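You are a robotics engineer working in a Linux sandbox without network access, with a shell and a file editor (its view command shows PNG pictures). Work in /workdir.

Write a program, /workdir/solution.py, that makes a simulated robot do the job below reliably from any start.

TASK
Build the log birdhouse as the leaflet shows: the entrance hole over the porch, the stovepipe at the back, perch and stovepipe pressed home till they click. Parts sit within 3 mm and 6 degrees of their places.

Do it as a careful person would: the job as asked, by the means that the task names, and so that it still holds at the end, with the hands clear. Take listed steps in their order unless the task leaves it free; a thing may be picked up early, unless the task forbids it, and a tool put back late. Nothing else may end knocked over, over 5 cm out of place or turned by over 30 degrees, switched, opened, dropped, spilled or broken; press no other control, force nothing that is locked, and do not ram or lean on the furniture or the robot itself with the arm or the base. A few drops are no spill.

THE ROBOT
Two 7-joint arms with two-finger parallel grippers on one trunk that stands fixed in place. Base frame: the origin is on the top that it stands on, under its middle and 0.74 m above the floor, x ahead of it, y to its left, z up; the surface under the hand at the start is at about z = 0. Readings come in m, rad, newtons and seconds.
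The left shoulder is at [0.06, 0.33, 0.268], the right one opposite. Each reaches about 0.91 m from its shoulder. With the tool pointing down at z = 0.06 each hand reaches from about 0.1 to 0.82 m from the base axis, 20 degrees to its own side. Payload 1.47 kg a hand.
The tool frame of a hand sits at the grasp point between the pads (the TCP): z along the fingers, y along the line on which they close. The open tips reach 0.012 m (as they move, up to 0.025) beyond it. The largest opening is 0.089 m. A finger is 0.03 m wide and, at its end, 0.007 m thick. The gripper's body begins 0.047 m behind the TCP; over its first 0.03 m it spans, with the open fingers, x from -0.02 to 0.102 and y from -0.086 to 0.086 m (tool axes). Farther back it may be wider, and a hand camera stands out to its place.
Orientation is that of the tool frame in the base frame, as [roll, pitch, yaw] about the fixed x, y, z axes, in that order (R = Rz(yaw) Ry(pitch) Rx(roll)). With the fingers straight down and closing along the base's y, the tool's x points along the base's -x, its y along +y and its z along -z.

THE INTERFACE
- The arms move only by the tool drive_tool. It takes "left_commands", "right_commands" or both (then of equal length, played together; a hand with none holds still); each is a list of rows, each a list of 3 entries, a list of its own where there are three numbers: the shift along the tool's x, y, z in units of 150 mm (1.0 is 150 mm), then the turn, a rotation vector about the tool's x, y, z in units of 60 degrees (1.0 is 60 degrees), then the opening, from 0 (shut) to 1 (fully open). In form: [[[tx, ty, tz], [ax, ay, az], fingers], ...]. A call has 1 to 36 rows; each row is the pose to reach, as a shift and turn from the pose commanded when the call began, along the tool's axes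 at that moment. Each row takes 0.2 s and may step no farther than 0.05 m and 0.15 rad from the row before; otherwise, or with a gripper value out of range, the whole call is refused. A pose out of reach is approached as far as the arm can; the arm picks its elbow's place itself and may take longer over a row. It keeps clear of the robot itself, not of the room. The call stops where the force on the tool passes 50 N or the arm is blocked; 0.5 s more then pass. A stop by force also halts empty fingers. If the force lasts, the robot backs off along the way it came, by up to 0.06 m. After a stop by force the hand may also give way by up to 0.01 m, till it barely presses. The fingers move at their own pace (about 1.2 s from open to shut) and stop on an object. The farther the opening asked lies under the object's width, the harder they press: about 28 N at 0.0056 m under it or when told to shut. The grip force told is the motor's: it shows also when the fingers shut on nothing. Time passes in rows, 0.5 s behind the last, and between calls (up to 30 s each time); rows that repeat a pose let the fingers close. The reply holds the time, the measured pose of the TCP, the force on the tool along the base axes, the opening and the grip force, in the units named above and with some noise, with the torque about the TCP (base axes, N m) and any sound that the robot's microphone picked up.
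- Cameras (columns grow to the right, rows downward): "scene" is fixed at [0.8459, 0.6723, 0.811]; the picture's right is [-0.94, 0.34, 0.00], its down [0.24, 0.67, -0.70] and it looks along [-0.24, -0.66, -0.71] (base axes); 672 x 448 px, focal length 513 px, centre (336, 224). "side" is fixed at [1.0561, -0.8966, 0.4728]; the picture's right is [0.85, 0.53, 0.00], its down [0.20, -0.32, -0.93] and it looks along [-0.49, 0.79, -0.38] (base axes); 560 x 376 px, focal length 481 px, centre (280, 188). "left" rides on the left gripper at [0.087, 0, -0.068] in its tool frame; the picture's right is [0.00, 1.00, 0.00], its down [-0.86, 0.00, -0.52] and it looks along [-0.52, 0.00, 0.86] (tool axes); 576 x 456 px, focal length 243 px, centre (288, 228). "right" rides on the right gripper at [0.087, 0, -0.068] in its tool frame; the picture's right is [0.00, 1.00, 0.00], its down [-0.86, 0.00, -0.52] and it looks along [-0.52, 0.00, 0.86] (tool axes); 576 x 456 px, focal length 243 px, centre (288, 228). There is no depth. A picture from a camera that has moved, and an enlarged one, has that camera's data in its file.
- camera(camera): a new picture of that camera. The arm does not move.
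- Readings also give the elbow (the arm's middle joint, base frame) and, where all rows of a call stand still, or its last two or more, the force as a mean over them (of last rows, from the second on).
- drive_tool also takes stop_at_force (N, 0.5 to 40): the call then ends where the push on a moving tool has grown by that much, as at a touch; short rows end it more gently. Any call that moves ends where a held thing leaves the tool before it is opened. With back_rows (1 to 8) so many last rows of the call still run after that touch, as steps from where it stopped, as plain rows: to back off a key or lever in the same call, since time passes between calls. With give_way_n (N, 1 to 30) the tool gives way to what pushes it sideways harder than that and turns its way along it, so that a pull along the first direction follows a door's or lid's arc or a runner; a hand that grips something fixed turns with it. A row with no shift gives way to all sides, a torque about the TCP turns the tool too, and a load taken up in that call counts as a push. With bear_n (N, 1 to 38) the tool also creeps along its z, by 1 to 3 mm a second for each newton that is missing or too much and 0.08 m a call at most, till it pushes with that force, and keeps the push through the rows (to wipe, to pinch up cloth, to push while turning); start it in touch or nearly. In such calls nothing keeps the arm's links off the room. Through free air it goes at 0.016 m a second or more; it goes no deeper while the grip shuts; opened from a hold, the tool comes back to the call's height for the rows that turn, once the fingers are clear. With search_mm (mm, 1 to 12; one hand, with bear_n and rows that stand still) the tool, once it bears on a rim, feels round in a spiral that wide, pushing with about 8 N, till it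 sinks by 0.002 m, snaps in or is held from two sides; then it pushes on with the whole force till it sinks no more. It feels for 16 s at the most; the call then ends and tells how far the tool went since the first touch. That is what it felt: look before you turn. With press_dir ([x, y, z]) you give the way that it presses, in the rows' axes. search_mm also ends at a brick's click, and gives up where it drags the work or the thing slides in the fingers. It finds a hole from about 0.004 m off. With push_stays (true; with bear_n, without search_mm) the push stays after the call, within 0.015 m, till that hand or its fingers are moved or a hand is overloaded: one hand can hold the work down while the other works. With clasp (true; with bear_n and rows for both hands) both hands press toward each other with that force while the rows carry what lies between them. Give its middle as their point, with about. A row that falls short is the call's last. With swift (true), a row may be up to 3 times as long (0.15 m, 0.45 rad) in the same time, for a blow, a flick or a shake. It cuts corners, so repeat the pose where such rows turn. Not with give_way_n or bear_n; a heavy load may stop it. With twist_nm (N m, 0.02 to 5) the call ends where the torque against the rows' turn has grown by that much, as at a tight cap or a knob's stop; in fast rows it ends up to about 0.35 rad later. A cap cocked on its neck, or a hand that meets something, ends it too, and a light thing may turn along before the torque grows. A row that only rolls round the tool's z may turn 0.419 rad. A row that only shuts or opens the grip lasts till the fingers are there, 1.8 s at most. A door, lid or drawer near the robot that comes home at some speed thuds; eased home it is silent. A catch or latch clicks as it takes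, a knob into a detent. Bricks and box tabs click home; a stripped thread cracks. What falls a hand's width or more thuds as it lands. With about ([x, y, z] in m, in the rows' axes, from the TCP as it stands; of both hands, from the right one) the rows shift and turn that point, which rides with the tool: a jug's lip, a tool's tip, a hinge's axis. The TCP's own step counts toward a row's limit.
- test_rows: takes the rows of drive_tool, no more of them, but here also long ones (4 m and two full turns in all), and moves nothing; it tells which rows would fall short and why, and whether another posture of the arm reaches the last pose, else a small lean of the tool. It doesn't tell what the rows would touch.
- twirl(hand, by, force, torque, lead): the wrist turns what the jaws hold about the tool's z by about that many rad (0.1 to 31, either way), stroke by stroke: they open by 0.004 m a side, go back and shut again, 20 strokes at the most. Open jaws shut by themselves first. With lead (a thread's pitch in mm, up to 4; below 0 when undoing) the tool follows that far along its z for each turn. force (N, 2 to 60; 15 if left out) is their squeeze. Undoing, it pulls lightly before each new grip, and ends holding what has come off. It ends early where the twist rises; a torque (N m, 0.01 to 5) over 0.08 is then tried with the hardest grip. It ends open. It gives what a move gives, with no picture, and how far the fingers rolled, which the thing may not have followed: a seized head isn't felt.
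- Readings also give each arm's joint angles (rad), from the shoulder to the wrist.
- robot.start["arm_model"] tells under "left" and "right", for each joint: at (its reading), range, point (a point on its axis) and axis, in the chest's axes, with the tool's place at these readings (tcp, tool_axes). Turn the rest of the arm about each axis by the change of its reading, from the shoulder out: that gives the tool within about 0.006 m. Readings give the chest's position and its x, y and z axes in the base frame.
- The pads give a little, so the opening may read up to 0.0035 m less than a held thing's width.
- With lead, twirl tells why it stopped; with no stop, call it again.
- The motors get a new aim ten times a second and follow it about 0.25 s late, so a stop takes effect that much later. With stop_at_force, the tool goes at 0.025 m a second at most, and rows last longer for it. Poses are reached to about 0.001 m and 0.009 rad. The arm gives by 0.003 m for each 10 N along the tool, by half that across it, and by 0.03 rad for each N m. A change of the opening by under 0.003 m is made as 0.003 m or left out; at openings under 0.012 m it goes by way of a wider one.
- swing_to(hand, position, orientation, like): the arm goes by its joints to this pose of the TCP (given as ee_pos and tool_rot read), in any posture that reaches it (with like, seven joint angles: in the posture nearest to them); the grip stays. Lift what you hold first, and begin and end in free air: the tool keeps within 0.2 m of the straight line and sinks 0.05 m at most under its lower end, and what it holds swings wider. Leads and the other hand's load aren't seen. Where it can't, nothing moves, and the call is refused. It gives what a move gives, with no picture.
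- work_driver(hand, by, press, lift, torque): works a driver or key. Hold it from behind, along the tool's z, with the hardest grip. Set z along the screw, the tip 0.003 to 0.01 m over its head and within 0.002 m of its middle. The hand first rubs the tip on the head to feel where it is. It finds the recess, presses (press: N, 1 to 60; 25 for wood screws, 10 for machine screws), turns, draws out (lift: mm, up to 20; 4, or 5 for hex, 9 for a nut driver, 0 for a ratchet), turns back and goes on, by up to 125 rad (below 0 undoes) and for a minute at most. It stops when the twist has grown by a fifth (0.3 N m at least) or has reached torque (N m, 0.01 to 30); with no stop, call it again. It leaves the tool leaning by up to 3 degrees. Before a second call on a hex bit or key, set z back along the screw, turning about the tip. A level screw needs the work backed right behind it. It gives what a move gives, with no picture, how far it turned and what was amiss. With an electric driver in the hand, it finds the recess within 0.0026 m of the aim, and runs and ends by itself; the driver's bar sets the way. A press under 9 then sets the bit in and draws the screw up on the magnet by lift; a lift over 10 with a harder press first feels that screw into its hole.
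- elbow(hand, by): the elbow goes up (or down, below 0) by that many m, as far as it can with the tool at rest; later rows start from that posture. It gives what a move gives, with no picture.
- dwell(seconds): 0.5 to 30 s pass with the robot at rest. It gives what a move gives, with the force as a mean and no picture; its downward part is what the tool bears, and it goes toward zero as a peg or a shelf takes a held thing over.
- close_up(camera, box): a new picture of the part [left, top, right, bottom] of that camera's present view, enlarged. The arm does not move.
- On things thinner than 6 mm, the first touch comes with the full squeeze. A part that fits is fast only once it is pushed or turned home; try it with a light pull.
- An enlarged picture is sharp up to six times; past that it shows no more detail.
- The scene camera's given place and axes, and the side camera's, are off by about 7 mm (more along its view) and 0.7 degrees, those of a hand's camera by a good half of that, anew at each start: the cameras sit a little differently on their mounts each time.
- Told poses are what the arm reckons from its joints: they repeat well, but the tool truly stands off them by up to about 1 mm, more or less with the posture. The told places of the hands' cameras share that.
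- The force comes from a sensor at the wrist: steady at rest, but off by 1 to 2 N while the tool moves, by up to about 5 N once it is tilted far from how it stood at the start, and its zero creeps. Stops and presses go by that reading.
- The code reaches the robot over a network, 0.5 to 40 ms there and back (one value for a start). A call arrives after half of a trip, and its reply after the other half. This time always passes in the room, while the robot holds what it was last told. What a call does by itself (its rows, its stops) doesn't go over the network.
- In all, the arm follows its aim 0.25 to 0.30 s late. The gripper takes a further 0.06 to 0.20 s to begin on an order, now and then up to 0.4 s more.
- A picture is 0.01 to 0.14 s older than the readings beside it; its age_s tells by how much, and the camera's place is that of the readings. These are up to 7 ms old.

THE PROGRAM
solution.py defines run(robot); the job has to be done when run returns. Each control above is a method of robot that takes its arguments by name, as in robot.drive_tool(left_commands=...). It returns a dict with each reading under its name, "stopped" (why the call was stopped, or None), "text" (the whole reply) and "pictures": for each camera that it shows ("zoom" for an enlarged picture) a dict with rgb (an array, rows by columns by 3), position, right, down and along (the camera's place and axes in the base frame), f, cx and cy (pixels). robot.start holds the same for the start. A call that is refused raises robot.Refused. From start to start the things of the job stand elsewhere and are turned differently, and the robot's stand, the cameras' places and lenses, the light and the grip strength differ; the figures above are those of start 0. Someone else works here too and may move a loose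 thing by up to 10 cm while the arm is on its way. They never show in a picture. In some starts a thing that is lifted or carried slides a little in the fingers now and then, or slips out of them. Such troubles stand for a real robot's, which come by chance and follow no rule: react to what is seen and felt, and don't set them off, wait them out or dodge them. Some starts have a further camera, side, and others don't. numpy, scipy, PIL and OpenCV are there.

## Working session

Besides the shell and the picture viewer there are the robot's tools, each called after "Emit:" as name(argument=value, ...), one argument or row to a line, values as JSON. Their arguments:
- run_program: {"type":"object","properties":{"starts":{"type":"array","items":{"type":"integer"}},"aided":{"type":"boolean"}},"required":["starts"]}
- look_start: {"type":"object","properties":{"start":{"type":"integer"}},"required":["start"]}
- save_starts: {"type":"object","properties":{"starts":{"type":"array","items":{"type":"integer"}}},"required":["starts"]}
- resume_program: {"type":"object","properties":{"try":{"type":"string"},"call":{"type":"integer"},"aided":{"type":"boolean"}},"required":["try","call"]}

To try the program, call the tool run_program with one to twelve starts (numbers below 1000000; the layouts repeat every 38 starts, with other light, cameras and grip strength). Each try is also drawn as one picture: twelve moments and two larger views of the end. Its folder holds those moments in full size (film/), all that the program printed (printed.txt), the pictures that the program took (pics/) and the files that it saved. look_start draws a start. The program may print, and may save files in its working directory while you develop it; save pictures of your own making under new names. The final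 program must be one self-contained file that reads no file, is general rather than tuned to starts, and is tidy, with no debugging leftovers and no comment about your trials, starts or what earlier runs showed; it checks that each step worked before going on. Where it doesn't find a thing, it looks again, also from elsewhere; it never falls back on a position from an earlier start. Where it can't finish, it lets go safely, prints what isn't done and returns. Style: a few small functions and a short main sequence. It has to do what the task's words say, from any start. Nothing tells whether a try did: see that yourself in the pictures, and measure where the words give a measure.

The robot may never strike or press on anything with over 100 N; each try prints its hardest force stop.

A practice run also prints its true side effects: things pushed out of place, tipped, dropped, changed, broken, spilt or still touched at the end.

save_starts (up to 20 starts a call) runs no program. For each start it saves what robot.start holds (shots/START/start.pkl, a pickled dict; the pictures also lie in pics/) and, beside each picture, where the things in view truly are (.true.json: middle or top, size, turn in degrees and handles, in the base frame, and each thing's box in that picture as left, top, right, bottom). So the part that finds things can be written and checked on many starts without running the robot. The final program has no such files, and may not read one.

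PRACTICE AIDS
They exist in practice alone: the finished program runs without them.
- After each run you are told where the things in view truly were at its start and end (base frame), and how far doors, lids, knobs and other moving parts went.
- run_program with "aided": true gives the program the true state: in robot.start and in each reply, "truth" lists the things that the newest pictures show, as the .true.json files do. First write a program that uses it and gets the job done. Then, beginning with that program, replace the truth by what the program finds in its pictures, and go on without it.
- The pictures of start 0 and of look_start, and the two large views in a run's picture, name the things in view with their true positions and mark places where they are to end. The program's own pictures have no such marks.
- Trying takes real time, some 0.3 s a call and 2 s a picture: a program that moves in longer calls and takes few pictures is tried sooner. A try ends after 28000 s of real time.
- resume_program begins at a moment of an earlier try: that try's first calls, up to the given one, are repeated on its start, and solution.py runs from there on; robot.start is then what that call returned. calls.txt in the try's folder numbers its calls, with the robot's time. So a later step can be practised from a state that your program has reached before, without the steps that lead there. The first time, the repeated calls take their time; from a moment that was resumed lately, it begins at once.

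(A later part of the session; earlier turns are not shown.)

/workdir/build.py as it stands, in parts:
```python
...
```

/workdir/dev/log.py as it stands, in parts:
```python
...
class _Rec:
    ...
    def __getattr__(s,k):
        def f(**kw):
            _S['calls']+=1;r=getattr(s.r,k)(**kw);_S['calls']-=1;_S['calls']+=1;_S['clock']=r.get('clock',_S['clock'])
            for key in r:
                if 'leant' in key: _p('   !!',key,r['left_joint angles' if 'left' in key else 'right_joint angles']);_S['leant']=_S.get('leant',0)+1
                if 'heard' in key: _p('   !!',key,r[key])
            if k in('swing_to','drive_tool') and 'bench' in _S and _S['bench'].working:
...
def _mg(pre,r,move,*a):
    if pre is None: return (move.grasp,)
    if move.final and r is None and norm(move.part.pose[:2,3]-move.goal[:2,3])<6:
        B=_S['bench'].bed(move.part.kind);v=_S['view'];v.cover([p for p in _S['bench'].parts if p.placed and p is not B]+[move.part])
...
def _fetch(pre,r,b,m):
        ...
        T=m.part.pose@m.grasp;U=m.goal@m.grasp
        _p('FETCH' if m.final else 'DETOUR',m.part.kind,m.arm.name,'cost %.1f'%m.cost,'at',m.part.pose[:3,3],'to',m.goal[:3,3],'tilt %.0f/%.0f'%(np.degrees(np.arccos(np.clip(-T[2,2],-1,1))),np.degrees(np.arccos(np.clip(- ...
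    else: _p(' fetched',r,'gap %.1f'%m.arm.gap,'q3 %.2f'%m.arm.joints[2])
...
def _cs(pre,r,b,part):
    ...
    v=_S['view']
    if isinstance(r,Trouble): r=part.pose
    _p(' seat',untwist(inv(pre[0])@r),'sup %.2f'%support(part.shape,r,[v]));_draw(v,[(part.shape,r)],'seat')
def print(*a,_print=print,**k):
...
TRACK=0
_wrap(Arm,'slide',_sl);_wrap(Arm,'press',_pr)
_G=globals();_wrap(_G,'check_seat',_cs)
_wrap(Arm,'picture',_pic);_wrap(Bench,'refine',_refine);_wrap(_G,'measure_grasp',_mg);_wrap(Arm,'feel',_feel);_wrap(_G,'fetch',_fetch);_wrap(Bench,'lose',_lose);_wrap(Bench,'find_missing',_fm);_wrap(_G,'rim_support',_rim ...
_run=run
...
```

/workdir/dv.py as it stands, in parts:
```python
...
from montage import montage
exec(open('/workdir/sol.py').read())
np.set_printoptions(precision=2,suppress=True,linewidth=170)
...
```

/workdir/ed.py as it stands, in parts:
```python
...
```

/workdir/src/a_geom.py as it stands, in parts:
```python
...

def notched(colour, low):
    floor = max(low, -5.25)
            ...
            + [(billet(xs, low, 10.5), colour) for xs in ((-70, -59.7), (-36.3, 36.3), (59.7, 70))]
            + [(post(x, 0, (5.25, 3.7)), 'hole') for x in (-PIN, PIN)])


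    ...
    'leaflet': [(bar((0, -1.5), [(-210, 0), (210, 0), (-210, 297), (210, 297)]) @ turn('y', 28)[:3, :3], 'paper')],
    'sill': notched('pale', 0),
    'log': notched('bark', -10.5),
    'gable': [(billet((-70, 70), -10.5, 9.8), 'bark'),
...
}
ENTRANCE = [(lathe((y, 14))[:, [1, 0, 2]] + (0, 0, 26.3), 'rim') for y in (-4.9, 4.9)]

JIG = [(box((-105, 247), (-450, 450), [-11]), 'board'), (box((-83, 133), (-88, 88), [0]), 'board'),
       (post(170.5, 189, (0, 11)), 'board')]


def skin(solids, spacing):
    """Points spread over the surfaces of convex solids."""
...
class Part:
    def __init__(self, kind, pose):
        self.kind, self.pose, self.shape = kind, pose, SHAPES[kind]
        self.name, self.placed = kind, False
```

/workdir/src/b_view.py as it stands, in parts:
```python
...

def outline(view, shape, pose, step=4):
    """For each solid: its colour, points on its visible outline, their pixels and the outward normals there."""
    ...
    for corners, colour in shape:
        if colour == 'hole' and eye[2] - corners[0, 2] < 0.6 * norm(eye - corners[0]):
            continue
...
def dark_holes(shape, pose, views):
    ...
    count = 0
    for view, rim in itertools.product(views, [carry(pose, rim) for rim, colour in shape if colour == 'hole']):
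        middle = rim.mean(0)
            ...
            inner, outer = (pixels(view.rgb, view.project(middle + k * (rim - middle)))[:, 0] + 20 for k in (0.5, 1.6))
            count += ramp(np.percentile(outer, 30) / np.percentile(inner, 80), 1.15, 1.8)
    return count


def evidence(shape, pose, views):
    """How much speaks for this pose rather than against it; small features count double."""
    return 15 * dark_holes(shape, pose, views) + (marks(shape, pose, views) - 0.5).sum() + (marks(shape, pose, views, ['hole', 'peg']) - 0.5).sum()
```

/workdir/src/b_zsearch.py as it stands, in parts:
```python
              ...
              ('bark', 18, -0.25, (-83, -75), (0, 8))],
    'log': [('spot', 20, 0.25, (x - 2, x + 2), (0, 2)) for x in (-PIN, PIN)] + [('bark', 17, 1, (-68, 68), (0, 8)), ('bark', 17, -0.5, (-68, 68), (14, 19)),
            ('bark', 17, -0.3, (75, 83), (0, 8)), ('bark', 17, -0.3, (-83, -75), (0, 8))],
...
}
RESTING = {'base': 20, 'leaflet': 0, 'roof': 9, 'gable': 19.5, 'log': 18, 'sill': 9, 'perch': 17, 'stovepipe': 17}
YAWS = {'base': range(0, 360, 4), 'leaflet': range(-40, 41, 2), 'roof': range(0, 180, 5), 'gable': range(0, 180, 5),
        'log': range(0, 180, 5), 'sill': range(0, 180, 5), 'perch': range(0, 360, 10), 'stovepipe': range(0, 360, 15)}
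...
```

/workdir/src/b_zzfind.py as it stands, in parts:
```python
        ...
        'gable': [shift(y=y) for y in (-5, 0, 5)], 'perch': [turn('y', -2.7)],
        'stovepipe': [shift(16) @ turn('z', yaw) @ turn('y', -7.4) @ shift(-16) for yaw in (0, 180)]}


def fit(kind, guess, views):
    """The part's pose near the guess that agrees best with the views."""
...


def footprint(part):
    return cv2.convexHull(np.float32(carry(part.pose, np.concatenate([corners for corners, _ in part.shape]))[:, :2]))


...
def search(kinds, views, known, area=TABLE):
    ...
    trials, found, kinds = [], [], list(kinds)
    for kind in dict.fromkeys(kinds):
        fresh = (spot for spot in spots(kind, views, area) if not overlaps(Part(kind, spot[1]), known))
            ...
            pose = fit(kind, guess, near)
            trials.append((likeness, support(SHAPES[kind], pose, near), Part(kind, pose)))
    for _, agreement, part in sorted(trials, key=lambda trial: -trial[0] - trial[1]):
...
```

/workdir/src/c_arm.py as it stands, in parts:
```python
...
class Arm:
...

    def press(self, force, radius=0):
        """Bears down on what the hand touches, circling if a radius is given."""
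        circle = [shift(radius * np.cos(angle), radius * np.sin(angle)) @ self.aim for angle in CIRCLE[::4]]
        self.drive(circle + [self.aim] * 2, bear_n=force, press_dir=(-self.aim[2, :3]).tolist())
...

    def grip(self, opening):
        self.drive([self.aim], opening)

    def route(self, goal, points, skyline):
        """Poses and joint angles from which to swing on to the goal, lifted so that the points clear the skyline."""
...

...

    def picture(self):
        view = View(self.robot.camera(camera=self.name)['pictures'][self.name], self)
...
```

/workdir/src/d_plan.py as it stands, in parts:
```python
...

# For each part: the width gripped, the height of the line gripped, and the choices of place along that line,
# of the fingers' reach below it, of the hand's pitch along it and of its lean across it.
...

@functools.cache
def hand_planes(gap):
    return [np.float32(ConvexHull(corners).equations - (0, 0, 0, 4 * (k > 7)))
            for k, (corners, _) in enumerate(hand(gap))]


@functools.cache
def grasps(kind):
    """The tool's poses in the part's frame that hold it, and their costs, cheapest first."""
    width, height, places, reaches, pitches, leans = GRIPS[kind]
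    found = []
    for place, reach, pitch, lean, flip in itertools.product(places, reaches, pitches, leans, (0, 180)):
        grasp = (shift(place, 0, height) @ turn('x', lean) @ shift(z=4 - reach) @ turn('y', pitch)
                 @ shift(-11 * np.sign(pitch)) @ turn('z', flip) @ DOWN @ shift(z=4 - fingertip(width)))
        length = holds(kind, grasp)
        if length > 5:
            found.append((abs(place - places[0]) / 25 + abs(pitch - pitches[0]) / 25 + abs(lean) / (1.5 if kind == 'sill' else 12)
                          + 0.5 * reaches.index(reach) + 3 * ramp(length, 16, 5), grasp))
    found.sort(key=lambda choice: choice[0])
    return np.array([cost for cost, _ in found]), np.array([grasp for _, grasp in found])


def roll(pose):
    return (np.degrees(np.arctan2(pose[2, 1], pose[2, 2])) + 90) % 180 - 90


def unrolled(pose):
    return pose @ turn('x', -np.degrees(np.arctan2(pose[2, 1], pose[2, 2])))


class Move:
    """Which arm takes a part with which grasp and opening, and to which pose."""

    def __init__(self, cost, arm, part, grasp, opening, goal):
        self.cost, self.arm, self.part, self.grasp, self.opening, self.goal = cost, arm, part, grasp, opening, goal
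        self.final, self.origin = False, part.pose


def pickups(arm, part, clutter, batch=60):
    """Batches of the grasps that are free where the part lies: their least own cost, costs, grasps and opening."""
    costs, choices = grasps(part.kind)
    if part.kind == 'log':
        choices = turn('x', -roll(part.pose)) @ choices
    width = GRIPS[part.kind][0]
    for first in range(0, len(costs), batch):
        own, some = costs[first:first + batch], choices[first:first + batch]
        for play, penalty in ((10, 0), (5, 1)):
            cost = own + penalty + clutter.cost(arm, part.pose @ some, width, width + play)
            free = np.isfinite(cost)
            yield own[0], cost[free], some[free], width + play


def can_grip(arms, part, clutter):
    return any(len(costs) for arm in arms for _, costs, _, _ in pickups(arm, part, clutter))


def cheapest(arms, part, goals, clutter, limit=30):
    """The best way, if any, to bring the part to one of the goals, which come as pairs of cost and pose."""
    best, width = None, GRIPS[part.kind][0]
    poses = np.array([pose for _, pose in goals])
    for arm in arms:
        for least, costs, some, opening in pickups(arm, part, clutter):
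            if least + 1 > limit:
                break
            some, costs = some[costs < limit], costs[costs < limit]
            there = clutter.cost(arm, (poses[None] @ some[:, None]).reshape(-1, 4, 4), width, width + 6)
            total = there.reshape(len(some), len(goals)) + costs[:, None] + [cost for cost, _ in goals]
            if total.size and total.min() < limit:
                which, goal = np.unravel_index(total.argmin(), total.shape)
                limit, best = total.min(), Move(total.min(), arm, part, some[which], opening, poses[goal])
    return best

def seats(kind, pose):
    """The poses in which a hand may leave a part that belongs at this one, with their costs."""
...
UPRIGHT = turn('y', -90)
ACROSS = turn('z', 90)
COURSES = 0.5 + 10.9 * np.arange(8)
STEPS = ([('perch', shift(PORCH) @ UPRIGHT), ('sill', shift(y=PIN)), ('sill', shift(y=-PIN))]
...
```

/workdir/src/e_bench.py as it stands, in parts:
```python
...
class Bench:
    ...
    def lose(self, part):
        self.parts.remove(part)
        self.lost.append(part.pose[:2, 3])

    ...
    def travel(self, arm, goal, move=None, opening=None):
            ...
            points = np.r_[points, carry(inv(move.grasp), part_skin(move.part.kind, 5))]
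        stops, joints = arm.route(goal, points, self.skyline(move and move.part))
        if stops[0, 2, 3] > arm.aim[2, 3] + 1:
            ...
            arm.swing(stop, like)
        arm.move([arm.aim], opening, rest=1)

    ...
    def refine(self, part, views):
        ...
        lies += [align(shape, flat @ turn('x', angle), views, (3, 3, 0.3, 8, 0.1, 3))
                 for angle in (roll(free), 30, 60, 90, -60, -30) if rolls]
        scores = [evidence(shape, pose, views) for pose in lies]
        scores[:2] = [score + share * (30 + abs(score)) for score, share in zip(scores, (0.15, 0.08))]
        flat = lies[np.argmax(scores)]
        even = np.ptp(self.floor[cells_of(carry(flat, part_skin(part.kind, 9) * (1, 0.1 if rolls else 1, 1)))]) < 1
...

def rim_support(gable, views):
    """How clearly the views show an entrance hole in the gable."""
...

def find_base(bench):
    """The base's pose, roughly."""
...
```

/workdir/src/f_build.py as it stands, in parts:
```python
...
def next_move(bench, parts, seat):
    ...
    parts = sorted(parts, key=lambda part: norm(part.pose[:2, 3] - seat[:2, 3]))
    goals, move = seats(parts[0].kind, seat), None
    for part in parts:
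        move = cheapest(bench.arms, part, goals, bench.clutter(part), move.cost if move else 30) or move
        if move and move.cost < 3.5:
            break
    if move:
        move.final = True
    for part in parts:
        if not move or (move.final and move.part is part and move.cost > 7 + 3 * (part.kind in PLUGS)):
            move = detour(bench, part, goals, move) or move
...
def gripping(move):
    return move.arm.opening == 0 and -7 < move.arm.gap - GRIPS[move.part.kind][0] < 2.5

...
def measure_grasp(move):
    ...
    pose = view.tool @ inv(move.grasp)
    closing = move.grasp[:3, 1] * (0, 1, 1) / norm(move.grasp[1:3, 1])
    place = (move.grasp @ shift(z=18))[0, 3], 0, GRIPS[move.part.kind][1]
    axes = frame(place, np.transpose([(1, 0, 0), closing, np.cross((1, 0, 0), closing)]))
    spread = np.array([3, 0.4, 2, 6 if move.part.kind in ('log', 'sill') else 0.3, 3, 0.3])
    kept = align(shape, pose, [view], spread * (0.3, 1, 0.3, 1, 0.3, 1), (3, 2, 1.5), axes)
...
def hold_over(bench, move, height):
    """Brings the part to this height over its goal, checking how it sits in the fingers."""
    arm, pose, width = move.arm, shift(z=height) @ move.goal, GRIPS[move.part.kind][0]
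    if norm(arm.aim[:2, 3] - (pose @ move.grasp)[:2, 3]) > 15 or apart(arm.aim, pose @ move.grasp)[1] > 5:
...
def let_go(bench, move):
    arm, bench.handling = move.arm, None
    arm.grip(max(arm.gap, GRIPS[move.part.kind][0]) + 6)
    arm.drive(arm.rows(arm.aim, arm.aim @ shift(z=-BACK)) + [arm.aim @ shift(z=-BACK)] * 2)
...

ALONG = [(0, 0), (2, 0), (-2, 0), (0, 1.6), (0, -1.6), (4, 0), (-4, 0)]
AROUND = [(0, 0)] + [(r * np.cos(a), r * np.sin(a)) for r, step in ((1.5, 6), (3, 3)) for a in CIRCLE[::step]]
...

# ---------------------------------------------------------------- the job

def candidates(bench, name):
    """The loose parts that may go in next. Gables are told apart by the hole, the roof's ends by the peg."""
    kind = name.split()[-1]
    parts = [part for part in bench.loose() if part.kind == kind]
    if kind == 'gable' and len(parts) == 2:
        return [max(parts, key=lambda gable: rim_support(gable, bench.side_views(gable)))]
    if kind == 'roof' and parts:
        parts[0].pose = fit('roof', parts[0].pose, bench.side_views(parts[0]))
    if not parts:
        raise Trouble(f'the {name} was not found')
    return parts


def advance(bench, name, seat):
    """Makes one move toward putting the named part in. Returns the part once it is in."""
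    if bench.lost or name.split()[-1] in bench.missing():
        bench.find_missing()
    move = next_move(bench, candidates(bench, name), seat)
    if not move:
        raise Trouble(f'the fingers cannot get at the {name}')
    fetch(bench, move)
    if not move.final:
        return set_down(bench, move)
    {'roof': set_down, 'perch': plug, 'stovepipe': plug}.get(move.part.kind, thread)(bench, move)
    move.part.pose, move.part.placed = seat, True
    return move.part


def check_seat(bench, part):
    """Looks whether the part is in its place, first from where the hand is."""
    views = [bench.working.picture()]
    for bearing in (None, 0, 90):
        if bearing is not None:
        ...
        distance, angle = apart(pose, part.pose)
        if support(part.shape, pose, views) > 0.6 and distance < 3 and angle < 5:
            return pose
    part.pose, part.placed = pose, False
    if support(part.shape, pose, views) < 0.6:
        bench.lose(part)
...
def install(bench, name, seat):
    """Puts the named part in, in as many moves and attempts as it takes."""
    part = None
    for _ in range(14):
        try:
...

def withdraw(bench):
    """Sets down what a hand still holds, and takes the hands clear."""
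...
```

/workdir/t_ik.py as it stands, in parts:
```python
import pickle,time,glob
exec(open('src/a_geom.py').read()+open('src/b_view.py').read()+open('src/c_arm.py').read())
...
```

```bash
cd /workdir && cp -r src /tmp/src_022 && cat > /tmp/e.py <<'E'
import sys;sys.path.insert(0,'/workdir')
from ed import edit
edit('src/a_geom.py',
 ("""            + [(post(x, 0, (5.25, 3.7)), 'hole') for x in (-PIN, PIN)])""",
  """            + [(post(x, 0, (z, 3.7)), 'hole') for x in (-PIN, PIN) for z in mouths])"""),
 ("def notched(colour, low):","def notched(colour, low, mouths):"),
 ("notched('pale', 0)","notched('pale', 0, (5.25, -0.01))"),("notched('bark', -10.5)","notched('bark', -10.5, (5.25,))"),
 (("ENTRANCE = ","JIG = "),""),
 ("""        self.name, self.placed = kind, False
""","""        self.placed = False

    @property
    def overturned(self):
        return self.kind in OVERTURNED and self.pose[2, 2] < 0.5
"""),
 ("""       (post(170.5, 189, (0, 11)), 'board')]
""","""       (post(170.5, 189, (0, 11)), 'board')]
# How a part lies that has fallen over, reckoned from how it stands.
OVERTURNED = {'sill': shift(z=10.5) @ turn('x', 180), 'gable': shift(z=0.2) @ turn('x', 95)}
"""))
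edit('src/b_view.py',
 ("""        if colour == 'hole' and eye[2] - corners[0, 2] < 0.6 * norm(eye - corners[0]):""",
  """        if colour == 'hole' and facing(corners, eye) < 0.6:"""),
 ("""def outline(view""",'''def facing(rim, eye):
    """How squarely a hole in a shape's upper or lower side faces the eye."""
    return np.copysign(1, rim[0, 2]) * (eye[2] - rim[0, 2]) / norm(eye - rim[0])


def outline(view'''),
 (("    for view, rim in itertools.product","            count +="),
  """    for view, rim in itertools.product(views, [rim for rim, colour in shape if colour == 'hole']):
        middle, eye = rim.mean(0), carry(inv(pose), view.camera[None, :3, 3])[0]
        if view.shows(carry(pose, middle[None]))[0] and facing(rim, eye) > 0.3:
            inner, outer = (pixels(view.rgb, view.project(carry(pose, middle + k * (rim - middle))))[:, 0] + 20
                            for k in (0.5, 1.6))
"""),
 ("""    return 15 * dark_holes(shape, pose, views) + (marks(shape, pose, views) - 0.5).sum() + (marks(shape, pose, views, ['hole', 'peg']) - 0.5).sum()""",
  """    found = np.r_[marks(shape, pose, views), marks(shape, pose, views, ['hole', 'peg'])]
    return (found - 0.5).sum() + 15 * dark_holes(shape, pose, views)"""))
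edit('src/b_zsearch.py',
 ("""    'log': [('spot'""","""    'fallen gable': [('bark', 20, 0.5, (-8, 8), (0, 68)), ('plank', 20, 0.5, (14, 28), (16, 44)),
                     ('plank', 18, 0.3, (44, 56), (0, 10)), ('plank', 18, -0.4, (46, 66), (38, 66)),
                     ('bark', 20, -0.3, (14, 28), (16, 44)), ('bark', 20, -0.3, (-19, -14), (0, 68))],
    'log': [('spot'"""),
 ("'gable': 19.5,","'gable': 19.5, 'fallen gable': 20,"),("'gable': range(0, 180, 5),","'gable': range(0, 180, 5), 'fallen gable': range(0, 360, 5),"))
edit('src/b_zzfind.py',
 ("""for yaw in (0, 180)]}""","""for yaw in (0, 180)],
        'fallen gable': [turn('z', 90) @ turn('x', 95)]}"""),
 (("def fit(","def footprint"),'''def fit(look, guess, views):
    """The part's pose near the guess that agrees best with the views."""
    kind = look.split()[-1]
    poses = [align(SHAPES[kind], guess @ lie, views, SPREAD[kind]) for lie in LIES.get(look, [np.eye(4)])]
    return max(poses, key=lambda pose: evidence(SHAPES[kind], pose, views))


'''),
 (("    for kind in dict.fromkeys(kinds):","            trials.append"),"""    for look, kind in [(look, look.split()[-1]) for look in PATCHES if look.split()[-1] in kinds]:
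        fresh = (spot for spot in spots(look, views, area)
                 if not overlaps(Part(kind, spot[1] @ LIES.get(look, [np.eye(4)])[0]), known))
        for likeness, guess in itertools.islice(fresh, kinds.count(kind) + 14):
            near = best_views(views, guess[:3, 3])
            pose = fit(look, guess, near)
"""))
edit('src/c_arm.py',
 (("    def press(self","    def grip("),'''    def press(self, force, **options):
        """Bears down on what the hand touches, giving way sideways so that the push stays straight."""
        self.bear([self.aim] * 5, force, give_way_n=1)

    def jiggle(self, radius):
        """Bears down lightly while circling."""
        circle = [shift(radius * np.cos(angle), radius * np.sin(angle)) @ self.aim for angle in CIRCLE[::4]]
        self.bear(circle + [self.aim] * 2, 5 + self.force[2].clip(-3, 3))

    def bear(self, poses, force, **options):
        self.drive(poses, bear_n=force, press_dir=(-self.aim[2, :3]).tolist(), **options)
        self.aim = self.tool

'''.replace("force, **options):\n        \"\"\"Bears down on what","force):\n        \"\"\"Bears down on what")),
 (("    def route(self","    def picture("),'''    def route(self, goal, points, skyline, stride):
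        """Poses by which to swing to the goal, lifted so that the points clear the skyline, and their joint angles."""
        end = self.postures(goal[None])[0][0]
        fewest = int(max(norm(goal[:2, 3] - self.aim[:2, 3]) / 330, np.abs(end - self.joints)[:6].max() / 1.5)) + 1
        joints = np.linspace(self.joints, end, 16 * fewest + 1)
        poses, steps = self.chain(joints)[0], np.arange(len(joints))
        poses[0], poses[-1] = self.aim, goal
        swept, stops = carry(poses, points), poses[::stride]
        lack = (skyline[cells_of(swept)] - swept[..., 2]).max(1)
        needed = np.interp(steps, steps[::stride], stops[:, 2, 3]) + lack
        stops[:, 2, 3] = np.maximum(stops[:, 2, 3], maximum_filter1d(needed, 2 * stride + 1)[::stride])
        joints, reached = self.solve(stops, joints[::stride])
        return (stops, joints) if reached[1:].all() and (joints[:, 3] > 0.5).all() else None

    def swing(self, goal, like):
        """Goes to the goal by the joints, into a posture like the given one. Returns whether there was a way."""
        try:
            self.read(self.robot.swing_to(hand=self.name, like=like.tolist(),
                                          position=((goal[:3, 3] - self.offset - self.skew) / 1000).tolist(),
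                                          orientation=Rotation.from_matrix(goal[:3, :3]).as_euler('xyz').tolist()))
        except self.robot.Refused:
            return False
        self.aim = self.tool if self.reply['stopped'] else goal
        if self.reply['stopped']:
            raise Trouble(f'the {self.name} arm was stopped ({self.reply["stopped"]})')
        return True

    def cross(self, goal, points, skyline):
        """Swings over the skyline to the goal or to right above it, in shorter swings where long ones won't do."""
        for stride in (16, 8, 4, 2):
            route = self.route(goal, points, skyline, stride)
            if route:
                stops, joints = route
                if stops[0, 2, 3] > self.aim[2, 3] + 1:
                    self.slide(stops[0])
                if all(self.swing(stop, like) for stop, like in zip(stops[1:], joints[1:])):
                    return
        raise Trouble(f'the {self.name} arm cannot reach that far')

'''))
edit('src/d_plan.py',
 (("# For each part: the width gripped","def roll(pose)"),'''@functools.cache
def hand_planes(gap):
    return [np.float32(ConvexHull(corners).equations - (0, 0, 0, 4 * (k > 7)))
            for k, (corners, _) in enumerate(hand(gap))]


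def within_hand(points, gap, margin=0):
    """Whether any of these points, in the tool's frame, lies within the margin of a hand."""
    return any(((planes[:, :3] @ points.T + planes[:, 3:]).max(0) < margin).any() for planes in hand_planes(gap))


class Grip:
    """A way to hold a part across this width. Its axes have x along the line gripped and z toward the hand.

    The choices are the places along that line, the fingers' reaches below it, the hand's pitches along it and
    its leans across it, each with the best first. The pads have to touch the part over the shortest length.
    """

    def __init__(self, kind, width, axes, choices, shortest=5):
        self.kind, self.width, self.axes, self.choices, self.shortest = kind, width, axes, choices, shortest

    def length(self, grasp):
        """The length over which the pads would touch the part; below zero if they can't."""
        tip = fingertip(self.width)
        points = carry(inv(grasp).astype(np.float32), part_skin(self.kind, 1 if self.kind == 'stovepipe' else 2.5))
        points = points[points[:, 2] < tip + 0.5]
        if within_hand(points, self.width + 2):
            return -1
        between = points[(np.abs(points[:, 0]) < 15) & (points[:, 2] > tip - 39)]
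        touching = [between[side * between[:, 1] > self.width / 2 - 0.8, 0] for side in (-1, 1)]
        return min(np.ptp(line) if len(line) else -1 for line in touching)

    @functools.cached_property
    def grasps(self):
        """The costs of the tool's poses in the part's frame that hold it, and these poses, cheapest first."""
        (places, reaches, pitches, _), found = self.choices, []
        for place, reach, pitch, lean, flip in itertools.product(*self.choices, (0, 180)):
            grasp = (self.axes @ shift(place) @ turn('x', lean) @ shift(z=4 - reach) @ turn('y', pitch)
                     @ shift(-11 * np.sign(pitch)) @ turn('z', flip) @ DOWN @ shift(z=4 - fingertip(self.width)))
            length = self.length(grasp)
            cost = (abs(place - places[0]) / 25 + abs(pitch - pitches[0]) / 25 + 0.5 * reaches.index(reach)
                    + abs(lean) / (1.5 if self.kind == 'sill' else 12) + 3 * ramp(length, 16, 5)
                    + 1.5 * (self.kind == 'stovepipe' and flip > 0))
            if length >= self.shortest:
                found.append((cost, grasp))
        found.sort(key=lambda choice: choice[0])
        return np.array([cost for cost, _ in found]), np.array([grasp for _, grasp in found])


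def both(*sizes):
    return (0,) + tuple(size * sign for size in sizes for sign in (1, -1))


ACROSS = turn('z', 90)
SLANTS = (45, 35, 55, 25, 0, 15, -15, -30)
GRIPS = [
    Grip('log', 22, shift(), (both(10, 20, 32, 55), (8, 5.5, 3), both(15, 30), both(8, 15, 21))),
    Grip('sill', 22, shift(), (both(10, 20, 35, 55), (-0.7, -2), both(12, 25, 40), both(5, 10))),
    Grip('sill', 22, DOWN, (both(20, 35)[::-1], (6, 4), both(20, 40), both(5))),
    Grip('gable', 10, shift(z=48), (both(12, 25), (12, 4), both(15, 30), both())),
    Grip('gable', 79.2, shift(z=29.1) @ turn('x', -90), (both(), (3, 1.5), both(15, 30), both()), 0),
    Grip('roof', 16, shift(z=80), (both(15, 30), (5,), both(15, 30), both())),
    Grip('perch', 14, shift(), ((30, 38, 22, 46, 14, 54, 6), (6.5, 4), SLANTS, both(10))),
    Grip('perch', 80.5, shift(30.55) @ ACROSS, (both(6), (5, 3), both(20), both()), 0),
    Grip('stovepipe', 16, shift(), ((9, 12, 6, 15, 3, 0, -4, -8), (7, 4.5), SLANTS, both(10))),
    Grip('stovepipe', 36.2, shift(18.1) @ ACROSS, (both(6), (5, 3), both(20), both()), 0),
]


'''),
 (("class Move:","def seats("),'''class Move:
    """Which arm takes a part with which grip, grasp and opening, and to which pose.

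    A move that puts the part in has its seat; one that passes it on has the other hand's move to follow.
    """

    def __init__(self, cost, arm, part, grip, grasp, opening, goal=None):
        self.cost, self.arm, self.part, self.grip, self.grasp = cost, arm, part, grip, grasp
        self.opening, self.origin, self.goal, self.seat, self.sequel = opening, part.pose, goal, None, None


def pickups(arm, part, clutter, batch=60):
    """Batches of the grasps that are free where the part lies: least own cost, costs, grip, grasps and opening."""
    upright = turn('x', -roll(part.pose) * (part.kind == 'log'))
    for grip in GRIPS:
        if grip.kind == part.kind and (part.pose @ upright @ grip.axes)[2, 2] > 0.5:
            costs, choices = grip.grasps
            for first, play in itertools.product(range(0, len(costs), batch), (10, 5)):
                own, some = costs[first:first + batch], upright @ choices[first:first + batch]
                cost = own + (play < 10) + clutter.cost(arm, part.pose @ some, grip.width, grip.width + play)
                free = np.isfinite(cost)
                yield own[0], cost[free], grip, some[free], grip.width + play


def can_grip(arms, part, clutter):
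    return any(len(batch[1]) for arm in arms for batch in pickups(arm, part, clutter))


def cheapest(arms, part, goals, clutter, limit=30):
    """The best way, if any, to bring the part to one of the goals, which come as pairs of cost and pose."""
    best, poses = None, np.array([pose for _, pose in goals])
    for arm in arms:
        for least, costs, grip, some, opening in pickups(arm, part, clutter):
            if least + 1 > limit:
                break
            some, costs = some[costs < limit], costs[costs < limit]
            there = clutter.cost(arm, (poses[None] @ some[:, None]).reshape(-1, 4, 4), grip.width, grip.width + 6)
            total = there.reshape(len(some), len(goals)) + costs[:, None] + [cost for cost, _ in goals]
            if total.size and total.min() < limit:
                which, goal = np.unravel_index(total.argmin(), total.shape)
                limit, best = total.min(), Move(total.min(), arm, part, grip, some[which], opening, poses[goal])
    return best


def clash(first, second):
    """Whether two hands that hold the same part would come too near each other."""
    return any(within_hand(carry(inv(one.grasp) @ other.grasp, hand_skin(other.grip.width, other.opening)), gap, 6)
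               for one, other in ((first, second), (second, first)) for gap in (one.grip.width, one.opening))


def meet(giving, taking, clutter):
    """Completes a move that passes a part on with the handiest pose in which the two hands face each other."""
    across = giving.grasp[:3, 2] - taking.grasp[:3, 2]
    pose = frame(rotation=Rotation.align_vectors([(0, taking.arm.side, 0)], [across])[0].as_matrix())
    poses = np.array([shift(630, 0, 220) @ turn('z', yaw) @ turn('y', spin) @ pose
                      for yaw in both(25) for spin in range(0, 360, 20)])
    costs = sum(move.cost + clutter.cost(move.arm, poses @ move.grasp, move.grip.width, move.opening)
                for move in (giving, taking))
    move = Move(costs.min(), giving.arm, giving.part, giving.grip, giving.grasp, giving.opening, poses[costs.argmin()])
    move.sequel = taking
    return move


def turn_over(arms, part, clutter):
    """A move, if any, that passes an overturned part to the other hand, which takes it the usual way."""
    usual, moves = next(grip for grip in GRIPS if grip.kind == part.kind), []
    for giver, taker in (arms, arms[::-1]):
        givings = [Move(cost, giver, part, grip, grasp, opening) for _, costs, grip, some, opening
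                   in pickups(giver, part, clutter) for cost, grasp in zip(costs, some)]
        takings = [Move(cost, taker, part, usual, grasp @ shift(z=3), usual.width + 14)
                   for cost, grasp in zip(*usual.grasps)]
        for giving in sorted(givings, key=lambda move: move.cost)[:8]:
            fitting = (taking for taking in takings if not clash(giving, taking))
            moves += [meet(giving, taking, clutter) for taking in itertools.islice(fitting, 8)]
    return min((move for move in moves if move.cost < 30), key=lambda move: move.cost, default=None)


'''),
 ("ACROSS = turn('z', 90)\nCOURSES","COURSES"))
edit('src/e_bench.py',
 ("        self.parts.remove(part)\n","        part.placed = False\n        self.parts.remove(part)\n"),
 (("        stops, joints = arm.route","        arm.move([arm.aim]"),"        arm.cross(goal, points, self.skyline(move and move.part))\n"),
 ("""                 for angle in (roll(free), 30, 60, 90, -60, -30) if rolls]
""","""                 for angle in (roll(free), 30, 60, 90, -60, -30) if rolls]
        lies += [align(shape, flat @ over, views, (3, 3, 0.3, 0.1, 0.1, 3), axes=inv(over))
                 for kind, over in OVERTURNED.items() if kind == part.kind]
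"""),
 (("def rim_support","def find_base"),'''def entrance(gable, views):
    """How much the gable's face changes along its grain where the entrance hole would be, in all of the views."""
    changes = []
    for view in views:
        side = np.sign(carry(inv(gable.pose), view.camera[None, :3, 3])[0, 1])
        face = carry(gable.pose, level(np.linspace(-18, 18, 9), np.arange(18, 42), 4.9 * side)[..., [0, 2, 1]])
        if view.shows(face, 0).mean() > 0.9:
            changes.append(norm(np.diff(np.log(pixels(view.rgb, view.project(face)) + 20), 2, axis=0), axis=2).mean())
    return min(changes, default=0.18)


'''))
edit('src/f_build.py',
 ("""    goals, move = seats(parts[0].kind, seat), None
""","""    goals, move = seats(parts[0].kind, seat), None
    if parts[0].overturned:
        return turn_over(bench.arms, parts[0], bench.clutter(parts[0])) or clear_way(bench, parts[0], seat)
"""),
 ("        move.final = True\n","        move.seat = seat\n"),
 ("(move.final and move.part is part and","(move.seat is seat and move.part is part and"),
 ("GRIPS[move.part.kind][0] < 2.5","move.grip.width < 2.5"),
 (("    closing = move.grasp","    spread = np.array([3"),"""    grasp = inv(move.grip.axes) @ move.grasp
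    axes = move.grip.axes @ shift((grasp @ shift(z=18))[0, 3]) @ turn('x', roll(grasp))
"""),
 ("shift(z=height) @ move.goal, GRIPS[move.part.kind][0]","shift(z=height) @ move.goal, move.grip.width"),
 ("arm.grip(max(arm.gap, GRIPS[move.part.kind][0]) + 6)","arm.grip(max(arm.gap, move.grip.width) + 6)"),
 (("ALONG = [","# ---------------------------------------------------------------- the job"),'''def aim_at_board(bench, move, places):
    """Makes the handiest of these places, or of a few roomy ones, the goal for a part that is already held."""
    places = places + set_downs(move.part.kind, havens(bench, move.part, 2))
    tools = np.array([pose @ move.grasp for _, pose in places])
    costs = bench.clutter(move.part).cost(move.arm, tools, move.grip.width, move.grip.width + 6)
    move.goal = places[np.argmin(costs + [cost for cost, _ in places])][1]


def pass_on(bench, giving):
    """Passes the part to the other hand. Returns that hand's move, which ends on the board."""
    taking, taker = giving.sequel, giving.sequel.arm
    hold_over(bench, giving, 0)
    tool, bench.working = giving.goal @ taking.grasp, taker
    bench.travel(taker, tool @ shift(z=-2 * BACK), opening=taking.opening)
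    taker.slide(tool @ shift(z=-2 * BACK))
    taker.slide(tool @ shift(z=-BACK), rest=2)
    if taker.feel(tool, 5) < 1.5:
        taker.grip(0)
    leaving, staying = (giving, taking) if gripping(taking) else (taking, giving)
    let_go(bench, leaving)
    leaving.arm.slide(leaving.arm.aim @ shift(z=-BACK))
    bench.working, bench.handling = leaving.arm, staying
    bench.park()
    bench.working = staying.arm
    measure_grasp(taking)
    aim_at_board(bench, taking, [])
    return taking


ALONG = [(0, 0), (2, 0), (-2, 0), (0, 1.6), (0, -1.6), (4, 0), (-4, 0)]
AROUND = [(0, 0)] + [(r * np.cos(a), r * np.sin(a)) for r, step in ((1.5, 6), (3, 3)) for a in CIRCLE[::step]]


def thread(bench, move):
    """Lowers a sill, log or gable over its two pins."""
    mouth = bench.base.pose[2, 3] + 81 + (0 if move.part.kind == 'sill' else 10.5) - move.goal[2, 3]
    for nudge in ALONG:
        hold_over(bench, move, mouth + 7)
        move.arm.slide(move.goal @ shift(*nudge, mouth + 5) @ move.grasp)
        if move.arm.feel(move.goal @ shift(*nudge, mouth - 8) @ move.grasp, 3.5, 1.5) < 4:
            break
    else:
        raise Trouble(f'the {move.part.kind} did not go over the pins')
    move.goal = move.goal @ shift(*nudge)
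    lower(move)
    for radius in (1.2, 1.8, 2.4, 1.5, 2.1):
        if clearance(move) > 1.3:
            move.arm.jiggle(radius)
    if clearance(move) > 2:
        raise Trouble(f'the {move.part.kind} did not go all the way down')
    let_go(bench, move)


def plug(bench, move):
    """Starts the perch in its hole, or the stovepipe on its peg."""
    hold_over(bench, move, 14)
    move.arm.clicked, slack = False, move.goal[2, 3] - move.seat[2, 3]
    for nudge in AROUND:
        move.arm.slide(shift(*nudge, 13 - slack) @ move.goal @ move.grasp, rest=1)
        check_grip(move)
        if move.arm.feel(shift(*nudge, 0) @ move.goal @ move.grasp, 6, 1) + slack < 4.5:
            return let_go(bench, move)
    raise Trouble(f'the {move.part.kind} did not find its place')


def press_home(bench, part):
    """Feels with the fingertips whether the perch or the stovepipe stands, and presses on it till it clicks."""
    arm, top = bench.working, carry(part.pose, part_skin(part.kind, 9))[:, 2].max() + fingertip(0)
    tools = np.array([shift(*part.pose[:2, 3], top) @ turn('z', yaw) @ DOWN for yaw in range(0, 360, 30)])
    tool = tools[bench.clutter(part).cost(arm, tools, 2, 4).argmin()]
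    bench.travel(arm, shift(z=20) @ tool, opening=0)
    arm.slide(shift(z=12) @ tool, rest=2)
    standing = arm.feel(shift(z=-4) @ tool, 4, 1) > 0
    for force in (10, 15, 20, 26, 32, 38):
        if standing and not arm.clicked:
            arm.press(force)
    arm.slide(shift(z=BACK) @ tool, rest=2)
    if not standing:
        bench.lose(part)
        raise Trouble(f'the {part.kind} is not in its place')
    if not arm.clicked:
        raise Trouble(f'the {part.kind} did not click')


def back_out(bench):
    """Ends a move that went wrong. A part that is still in the fingers is set down on the board."""
    move = bench.handling
    if move:
        held = gripping(move)
        if held:
            aim_at_board(bench, move, [(4, move.origin)])
            bench.travel(move.arm, shift(z=20) @ move.goal @ move.grasp, move)
            lower(move)
        move.part.pose = move.arm.aim @ inv(move.grasp)
        bench.failed.append(move.origin @ move.grasp)
        if not (held and clearance(move) < 2):
            bench.lose(move.part)
        let_go(bench, move)


'''),
 (("def candidates(","def check_seat"),'''def candidates(bench, name):
    """The loose parts that may go in next. Gables are told apart by the hole, the roof's ends by the peg."""
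    kind = name.split()[-1]
    parts = [part for part in bench.loose() if part.kind == kind]
    overturned = [part for part in parts if part.overturned]
    if name == 'entrance gable' and not overturned:
        changes = [entrance(gable, bench.side_views(gable)) for gable in parts]
        parts = [gable for gable, change in zip(parts, changes) if change == max(changes) > 0.15]
    if kind == 'roof' and parts:
        parts[0].pose = fit('roof', parts[0].pose, bench.side_views(parts[0]))
    if not parts:
        raise Trouble(f'the {name} was not found')
    return overturned or parts


def advance(bench, name, seat):
    """Makes one move toward putting the named part in. Returns the part once it is in."""
    kind = name.split()[-1]
    if bench.lost or (kind in bench.missing() and (kind != 'log' or all(part.kind != kind for part in bench.loose()))):
        bench.find_missing()
    move = next_move(bench, candidates(bench, name), seat)
    if not move:
        raise Trouble(f'the fingers cannot get at the {name}')
    fetch(bench, move)
    if move.seat is None:
        return set_down(bench, pass_on(bench, move) if move.sequel else move)
    {'roof': set_down, 'perch': plug, 'stovepipe': plug}.get(kind, thread)(bench, move)
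    move.part.pose, move.part.placed = seat, True
    return move.part


'''),
 ("""distance < 3 and angle < 5:
            return pose
""","""distance < 3 and angle < 5:
            part.pose = pose if part.kind == 'roof' else part.pose
            return
"""),
 (("    part = None\n    for _ in range(14)","def withdraw"),'''    part, troubles = None, Counter()
    for _ in range(16):
        try:
            back_out(bench)
            part = part if part and part.placed else advance(bench, name, bench.bed(name).pose @ seat)
            if part:
                return (press_home if part.kind in PLUGS else check_seat)(bench, part)
        except (Trouble, bench.refusal) as trouble:
            print(f'{name}: {trouble}')
            troubles[str(trouble)] += 1
            if troubles[str(trouble)] > 4:
                break
    raise Trouble(f'the {name} could not be put in')


'''))
edit('dev/log.py',
 ("    if move.final and r is None","    if move.seat is not None and r is None"),
 ("_p('FETCH' if m.final else 'DETOUR',m.part.kind,m.arm.name,","_p('FETCH' if m.seat is not None else 'DETOUR'+('-PASS' if m.sequel else ''),m.part.kind,m.arm.name,'w%.0f'%m.grip.width,"),
 ("    if isinstance(r,Trouble): r=part.pose\n","    r=align(part.shape,part.pose,[v],(1.5,)*6)\n"),
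 ("_wrap(Arm,'press',_pr)","_wrap(Arm,'press',_pr);_wrap(Arm,'jiggle',_pr)"),
 ("_wrap(_G,'rim_support',_rim)","_wrap(_G,'entrance',_rim)"),
 ("_S['calls']+=1;r=getattr(s.r,k)(**kw);_S['calls']-=1;_S['calls']+=1;","""_S['calls']+=1
            try: r=getattr(s.r,k)(**kw)
            except s.Refused as e: _p('   stop: REFUSED',k,str(e)[:90]);raise
            """))
edit('t_p.py',("('' if m.final else '>')","('' if m.seat is not None else '>')"),("m.part.pose=seat if m.final else m.goal;m.part.placed=m.final\n            if m.final: break","fin=m.seat is not None;m.part.pose=seat if fin else m.goal;m.part.placed=fin\n            if fin: break"),
 ("+m.arm.name[0].upper()+","+m.arm.name[0].upper()+('!w%.0f '%m.grip.width if m.grip.shortest==0 else '')+"))
E
python3 /tmp/e.py && python3 build.py && cat > t_h.py <<'E'
from dv import *
for g in GRIPS:
    t=time.time();print(g.kind,g.width,len(g.grasps[0]),g.grasps[0][:3],'%.1fs'%(time.time()-t))
b=load_state('v/state15.pkl',15)
for kind in('gable','sill'):
    p=[p for p in b.parts if p.kind==kind][0]
    for x,y,yaw in((600,330,20),(560,200,100),(680,-60,80),(450,250,200)):
        p.pose=b.lying(p,x,y,yaw)@OVERTURNED[kind];t=time.time();keep=b.parts;b.parts=[p]
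        m=turn_over(b.arms,p,b.clutter(p));b.parts=keep
        if m: print(kind,'%.1f'%m.cost,m.arm.name,'G',m.grasp[:3,3],m.sequel.grasp[:3,3],'dirs',(m.goal@m.grasp)[:3,2],(m.goal@m.sequel.grasp)[:3,2],m.arm.postures((m.goal@m.grasp)[None])[0],'%.0fs'%(time.time()-t))
        else: print(kind,None,'%.0fs'%(time.time()-t))
E
python3 t_h.py
```

```text
log 22 1890 [0.  0.  0.4] 0.8s
sill 22 819 [0.  0.  0.4] 0.4s
sill 22 300 [0.  0.  0.5] 0.1s
gable 10 100 [0.   0.   0.48] 0.0s
gable 79.2 20 [3.  3.  3.5] 0.0s
roof 16 50 [0.  0.  0.6] 0.1s
perch 14 572 [0.4 0.4 0.8] 0.2s
perch 80.5 36 [2.73 2.73 2.97] 0.0s
stovepipe 16 498 [0.12 0.34 0.52] 0.4s
stovepipe 36.2 28 [3.   3.24 3.24] 0.0s
gable None 1s
gable None 1s
gable None 1s
gable None 1s
sill 0.7 left G [-35.    -0.   -18.86] [10.    0.   22.56] dirs [ 0. -1.  0.] [0. 1. 0.] [[ 0.44  0.59 -0.38  1.82  1.8   1.64 -0.08]] 4s
sill 0.9 left G [-35.    -0.   -18.86] [10.    0.   22.56] dirs [ 0. -1.  0.] [0. 1. 0.] [[ 0.44  0.59 -0.38  1.82  1.8   1.64 -0.08]] 7s
sill 1.4 right G [-35.     0.   -18.86] [10.   -0.   22.56] dirs [0. 1. 0.] [-0. -1. -0.] [[ 0.4   0.84 -0.39  1.55  1.87  1.68 -0.05]] 7s
sill 1.4 left G [-35.    -0.   -18.86] [10.    0.   22.56] dirs [ 0. -1.  0.] [0. 1. 0.] [[ 0.44  0.59 -0.38  1.82  1.8   1.64 -0.08]] 4s
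```

```bash
cd /workdir && cat > t_h.py <<'E'
from dv import *
b=load_state('v/state15.pkl',15)
p=[p for p in b.parts if p.kind=='gable'][0];b.parts=[p]
p.pose=b.lying(p,600,330,20)@OVERTURNED['gable'];print(p.pose, carry(p.pose,part_skin('gable',2))[:,2].min())
cl=b.clutter(p)
for a in b.arms:
    for x in pickups(a,p,cl): print(a.name,x[1],x[4])
g=GRIPS[4];u=GRIPS[3]
for gr in g.grasps[1][:8]:
    T=p.pose@gr;print(carry(T,hand_skin(79.2,89.2))[:,2].min(),gr[:3,3],gr[:3,2])
    gv=Move(0,None,p,g,gr,89.2)
    print([ (t[:3,3].round().tolist(),t[:3,2].round(1).tolist()) for t in u.grasps[1] if not clash(gv,Move(0,None,p,u,t@shift(z=3),24))])
E
python3 t_h.py
```

```text
[[  0.94   0.03   0.34 600.  ]
 [  0.34  -0.08  -0.94 330.  ]
 [  0.     1.    -0.09  19.97]
 [  0.     0.     0.     1.  ]] 9.013494830897034
left [3.64 4.   3.54 3.9  4.82 5.22 5.51 4.7  5.11 5.4 ] 89.2
left [4.64 5.   4.54 4.9  5.82 6.22 6.51 5.7  6.11 6.4 ] 84.2
right [] 89.2
right [] 84.2
10.42894155252662 [ 0.  12.6 29.1] [ 0. -1. -0.]
[]
10.42894155252661 [-0.  12.6 29.1] [ 0. -1. -0.]
[]
11.923233599664236 [ 0.  14.1 29.1] [ 0. -1. -0.]
[]
11.923233599664226 [-0.  14.1 29.1] [ 0. -1. -0.]
[]
10.564719413887815 [-7.62 15.05 29.1 ] [-0.26 -0.97 -0.  ]
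[]
10.564719413887808 [-7.62 15.05 29.1 ] [-0.26 -0.97 -0.  ]
[]
10.564719413887815 [ 7.62 15.05 29.1 ] [ 0.26 -0.97 -0.  ]
[]
10.564719413887804 [ 7.62 15.05 29.1 ] [ 0.26 -0.97 -0.  ]
[]
```

```bash
cd /workdir && cat > t_h.py <<'E'
from dv import *
g=GRIPS[4];p=Part('gable',np.eye(4))
for gr in g.grasps[1][[0,1,4,5]]:
  gv=Move(0,None,p,g,gr,85.2);print('giver',gr[:3,3],gr[:3,0],gr[:3,2])
  for place in (25,32,40,48):
   for reach in (12,22,30):
    for pitch in (0,15,30,45,60):
     u=Grip('gable',10,shift(z=48),((place,),(reach,),(pitch,),(0,)))
     ok=[int(t[0,0]>0) for t in u.grasps[1] if not clash(gv,Move(0,None,p,u,t@shift(z=3),22))]
     if ok: print((place,reach,pitch),ok,'%.0f'%u.length(u.grasps[1][0]),end='; ')
  print()
E
python3 t_h.py
```

```text
giver [ 0.  12.6 29.1] [1. 0. 0.] [ 0. -1. -0.]
(25, 22, 60) [1, 0] 29; (25, 30, 45) [1, 0] 30; (25, 30, 60) [1, 0] 30; (32, 22, 30) [1, 0] 29; (32, 22, 45) [1, 0] 29; (32, 22, 60) [1, 0] 29; (32, 30, 30) [1, 0] 29; (32, 30, 45) [1, 0] 30; (32, 30, 60) [1, 0] 29; (40, 12, 30) [1, 0] 25; (40, 22, 30) [1, 0] 30; (40, 22, 45) [1, 0] 29; (40, 22, 60) [1, 0] 25; (40, 30, 30) [1, 0] 30; (40, 30, 45) [1, 0] 30; (40, 30, 60) [1, 0] 29; (48, 12, 15) [1, 0] 7; (48, 22, 0) [1] 14; (48, 22, 15) [1, 0] 28; (48, 22, 30) [1, 0] 29; (48, 22, 45) [1, 0] 25; (48, 22, 60) [1, 0] 5; (48, 30, 15) [1, 0] 30; (48, 30, 30) [1, 0] 29; (48, 30, 45) [1, 0] 29; (48, 30, 60) [1, 0] 24; 
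giver [-0.  12.6 29.1] [-1.  0. -0.] [ 0. -1. -0.]
(25, 22, 60) [1, 0] 29; (25, 30, 45) [1, 0] 30; (25, 30, 60) [1, 0] 30; (32, 22, 30) [1, 0] 29; (32, 22, 45) [1, 0] 29; (32, 22, 60) [1, 0] 29; (32, 30, 30) [1, 0] 29; (32, 30, 45) [1, 0] 30; (32, 30, 60) [1, 0] 29; (40, 12, 30) [1, 0] 25; (40, 22, 15) [1] 29; (40, 22, 30) [1, 0] 30; (40, 22, 45) [1, 0] 29; (40, 22, 60) [1, 0] 25; (40, 30, 15) [1] 30; (40, 30, 30) [1, 0] 30; (40, 30, 45) [1, 0] 30; (40, 30, 60) [1, 0] 29; (48, 12, 15) [1, 0] 7; (48, 22, 0) [1] 14; (48, 22, 15) [1, 0] 28; (48, 22, 30) [1, 0] 29; (48, 22, 45) [1, 0] 25; (48, 22, 60) [1, 0] 5; (48, 30, 15) [1, 0] 30; (48, 30, 30) [1, 0] 29; (48, 30, 45) [1, 0] 29; (48, 30, 60) [1, 0] 24; 
giver [-7.62 15.05 29.1 ] [ 0.97 -0.26 -0.  ] [-0.26 -0.97 -0.  ]
(25, 22, 45) [1, 0] 30; (25, 22, 60) [0] 29; (25, 30, 45) [1, 0] 30; (32, 12, 30) [1, 0] 29; (32, 12, 45) [1, 0] 30; (32, 12, 60) [1, 0] 16; (32, 22, 30) [1] 29; (32, 22, 45) [1, 0] 29; (32, 22, 60) [0] 29; (32, 30, 30) [1] 29; (32, 30, 45) [1, 0] 30; (40, 12, 15) [1] 24; (40, 12, 30) [1, 0] 25; (40, 22, 30) [1, 0] 30; (40, 22, 45) [1, 0] 29; (40, 22, 60) [0] 25; (40, 30, 30) [1, 0] 30; (40, 30, 45) [1, 0] 30; (48, 12, 15) [1, 0] 7; (48, 22, 15) [1, 0] 28; (48, 22, 30) [1, 0] 29; (48, 22, 45) [1, 0] 25; (48, 22, 60) [0] 5; (48, 30, 15) [1] 30; (48, 30, 30) [1, 0] 29; (48, 30, 45) [1, 0] 29; 
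giver [-7.62 15.05 29.1 ] [-0.97  0.26 -0.  ] [-0.26 -0.97 -0.  ]
(25, 22, 45) [1, 0] 30; (25, 22, 60) [1, 0] 29; (25, 30, 45) [1, 0] 30; (25, 30, 60) [1, 0] 30; (32, 12, 30) [1, 0] 29; (32, 12, 45) [1, 0] 30; (32, 12, 60) [1, 0] 16; (32, 22, 30) [1, 0] 29; (32, 22, 45) [1, 0] 29; (32, 22, 60) [1, 0] 29; (32, 30, 30) [1, 0] 29; (32, 30, 45) [1, 0] 30; (32, 30, 60) [1, 0] 29; (40, 12, 15) [1] 24; (40, 12, 30) [1, 0] 25; (40, 22, 15) [1] 29; (40, 22, 30) [1, 0] 30; (40, 22, 45) [1, 0] 29; (40, 22, 60) [1, 0] 25; (40, 30, 30) [1, 0] 30; (40, 30, 45) [1, 0] 30; (40, 30, 60) [1, 0] 29; (48, 12, 15) [1, 0] 7; (48, 22, 15) [1, 0] 28; (48, 22, 30) [1, 0] 29; (48, 22, 45) [1, 0] 25; (48, 22, 60) [1, 0] 5; (48, 30, 15) [1] 30; (48, 30, 30) [1, 0] 29; (48, 30, 45) [1, 0] 29; (48, 30, 60) [1, 0] 24; 
```

```bash
cd /workdir && python3 - <<'E'
from ed import edit
edit('src/d_plan.py',("(both(12, 25), (12, 4), both(15, 30), both())","(both(12, 25, 35), (12, 4, 22), both(15, 30, 45), both())"))
E
python3 build.py && cat > t_h.py <<'E'
from dv import *
b=load_state('v/state15.pkl',15)
for kind in('gable',):
    p=[p for p in b.parts if p.kind==kind][0]
    for x,y,yaw in((600,330,20),(560,200,100),(680,-60,80),(450,250,200)):
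        p.pose=b.lying(p,x,y,yaw)@OVERTURNED[kind];t=time.time();keep=b.parts;b.parts=[p]
        m=turn_over(b.arms,p,b.clutter(p));b.parts=keep
        if m: print(kind,'%.1f'%m.cost,m.arm.name,'G',m.grasp[:3,3],m.sequel.grasp[:3,3],m.sequel.grasp[:3,2],'dirs',(m.goal@m.grasp)[:3,2],(m.goal@m.sequel.grasp)[:3,2],m.arm.postures((m.goal@m.grasp)[None])[0],'%.0fs'%(time.time()-t))
        else: print(kind,None,'%.0fs'%(time.time()-t))
E
python3 t_h.py & cat > /tmp/t0.py <<'E'
import sys;sys.path.insert(0,'/workdir')
from dv import *
b=load_state('v/state0.pkl',0)
pipe=[p for p in b.parts if p.kind=='stovepipe'][0];roof=[p for p in b.parts if p.kind=='roof'][0]
b.parts=[pipe,roof];roof.pose=b.base.pose@STEPS[-2][1];roof.placed=True
import cProfile
for k in range(2):
    t=time.time();m=next_move(b,[pipe],roof.pose@STEPS[-1][1]);print(m.cost,m.seat is None,m.grip.width,m.goal[:3,3],time.time()-t);pipe.pose=m.goal
E
python3 /tmp/t0.py; wait
```

```text
gable 6.9 left G [ 0.  14.1 29.1] [-39.78   0.    60.33] [ 0.71 -0.   -0.71] dirs [ 0.06 -0.71 -0.7 ] [ 0.06  0.71 -0.7 ] [[ 0.5   0.5  -0.23  1.52  1.01  1.04  0.56]] 7s
gable 7.0 left G [ 7.62 16.55 29.1 ] [-34.35   0.    60.88] [ 0.5  -0.   -0.87] dirs [ 0.19 -0.66 -0.73] [ 0.19  0.66 -0.73] [[ 0.54  0.41 -0.19  1.65  0.97  0.81  0.19]] 7s
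gable 8.0 right G [ 7.62 15.05 29.1 ] [-34.35  -0.    60.88] [ 0.5   0.   -0.87] dirs [-0.05  0.66 -0.75] [-0.05 -0.66 -0.75] [[ 0.5   0.45 -0.2   1.57  0.9   1.12 -0.56]] 7s
gable 7.1 left G [ 7.62 16.55 29.1 ] [-34.35   0.    60.88] [ 0.5  -0.   -0.87] dirs [-0.07 -0.66 -0.75] [-0.07  0.66 -0.75] [[ 0.45  0.64 -0.23  1.28  0.91  1.24 -2.64]] 6s
11.942665407357048 True 36.2 [560.   200.    17.05] 148.70079350471497
6.937018288860523 False 16 [409.61 -50.69 189.81] 3.626772403717041
```

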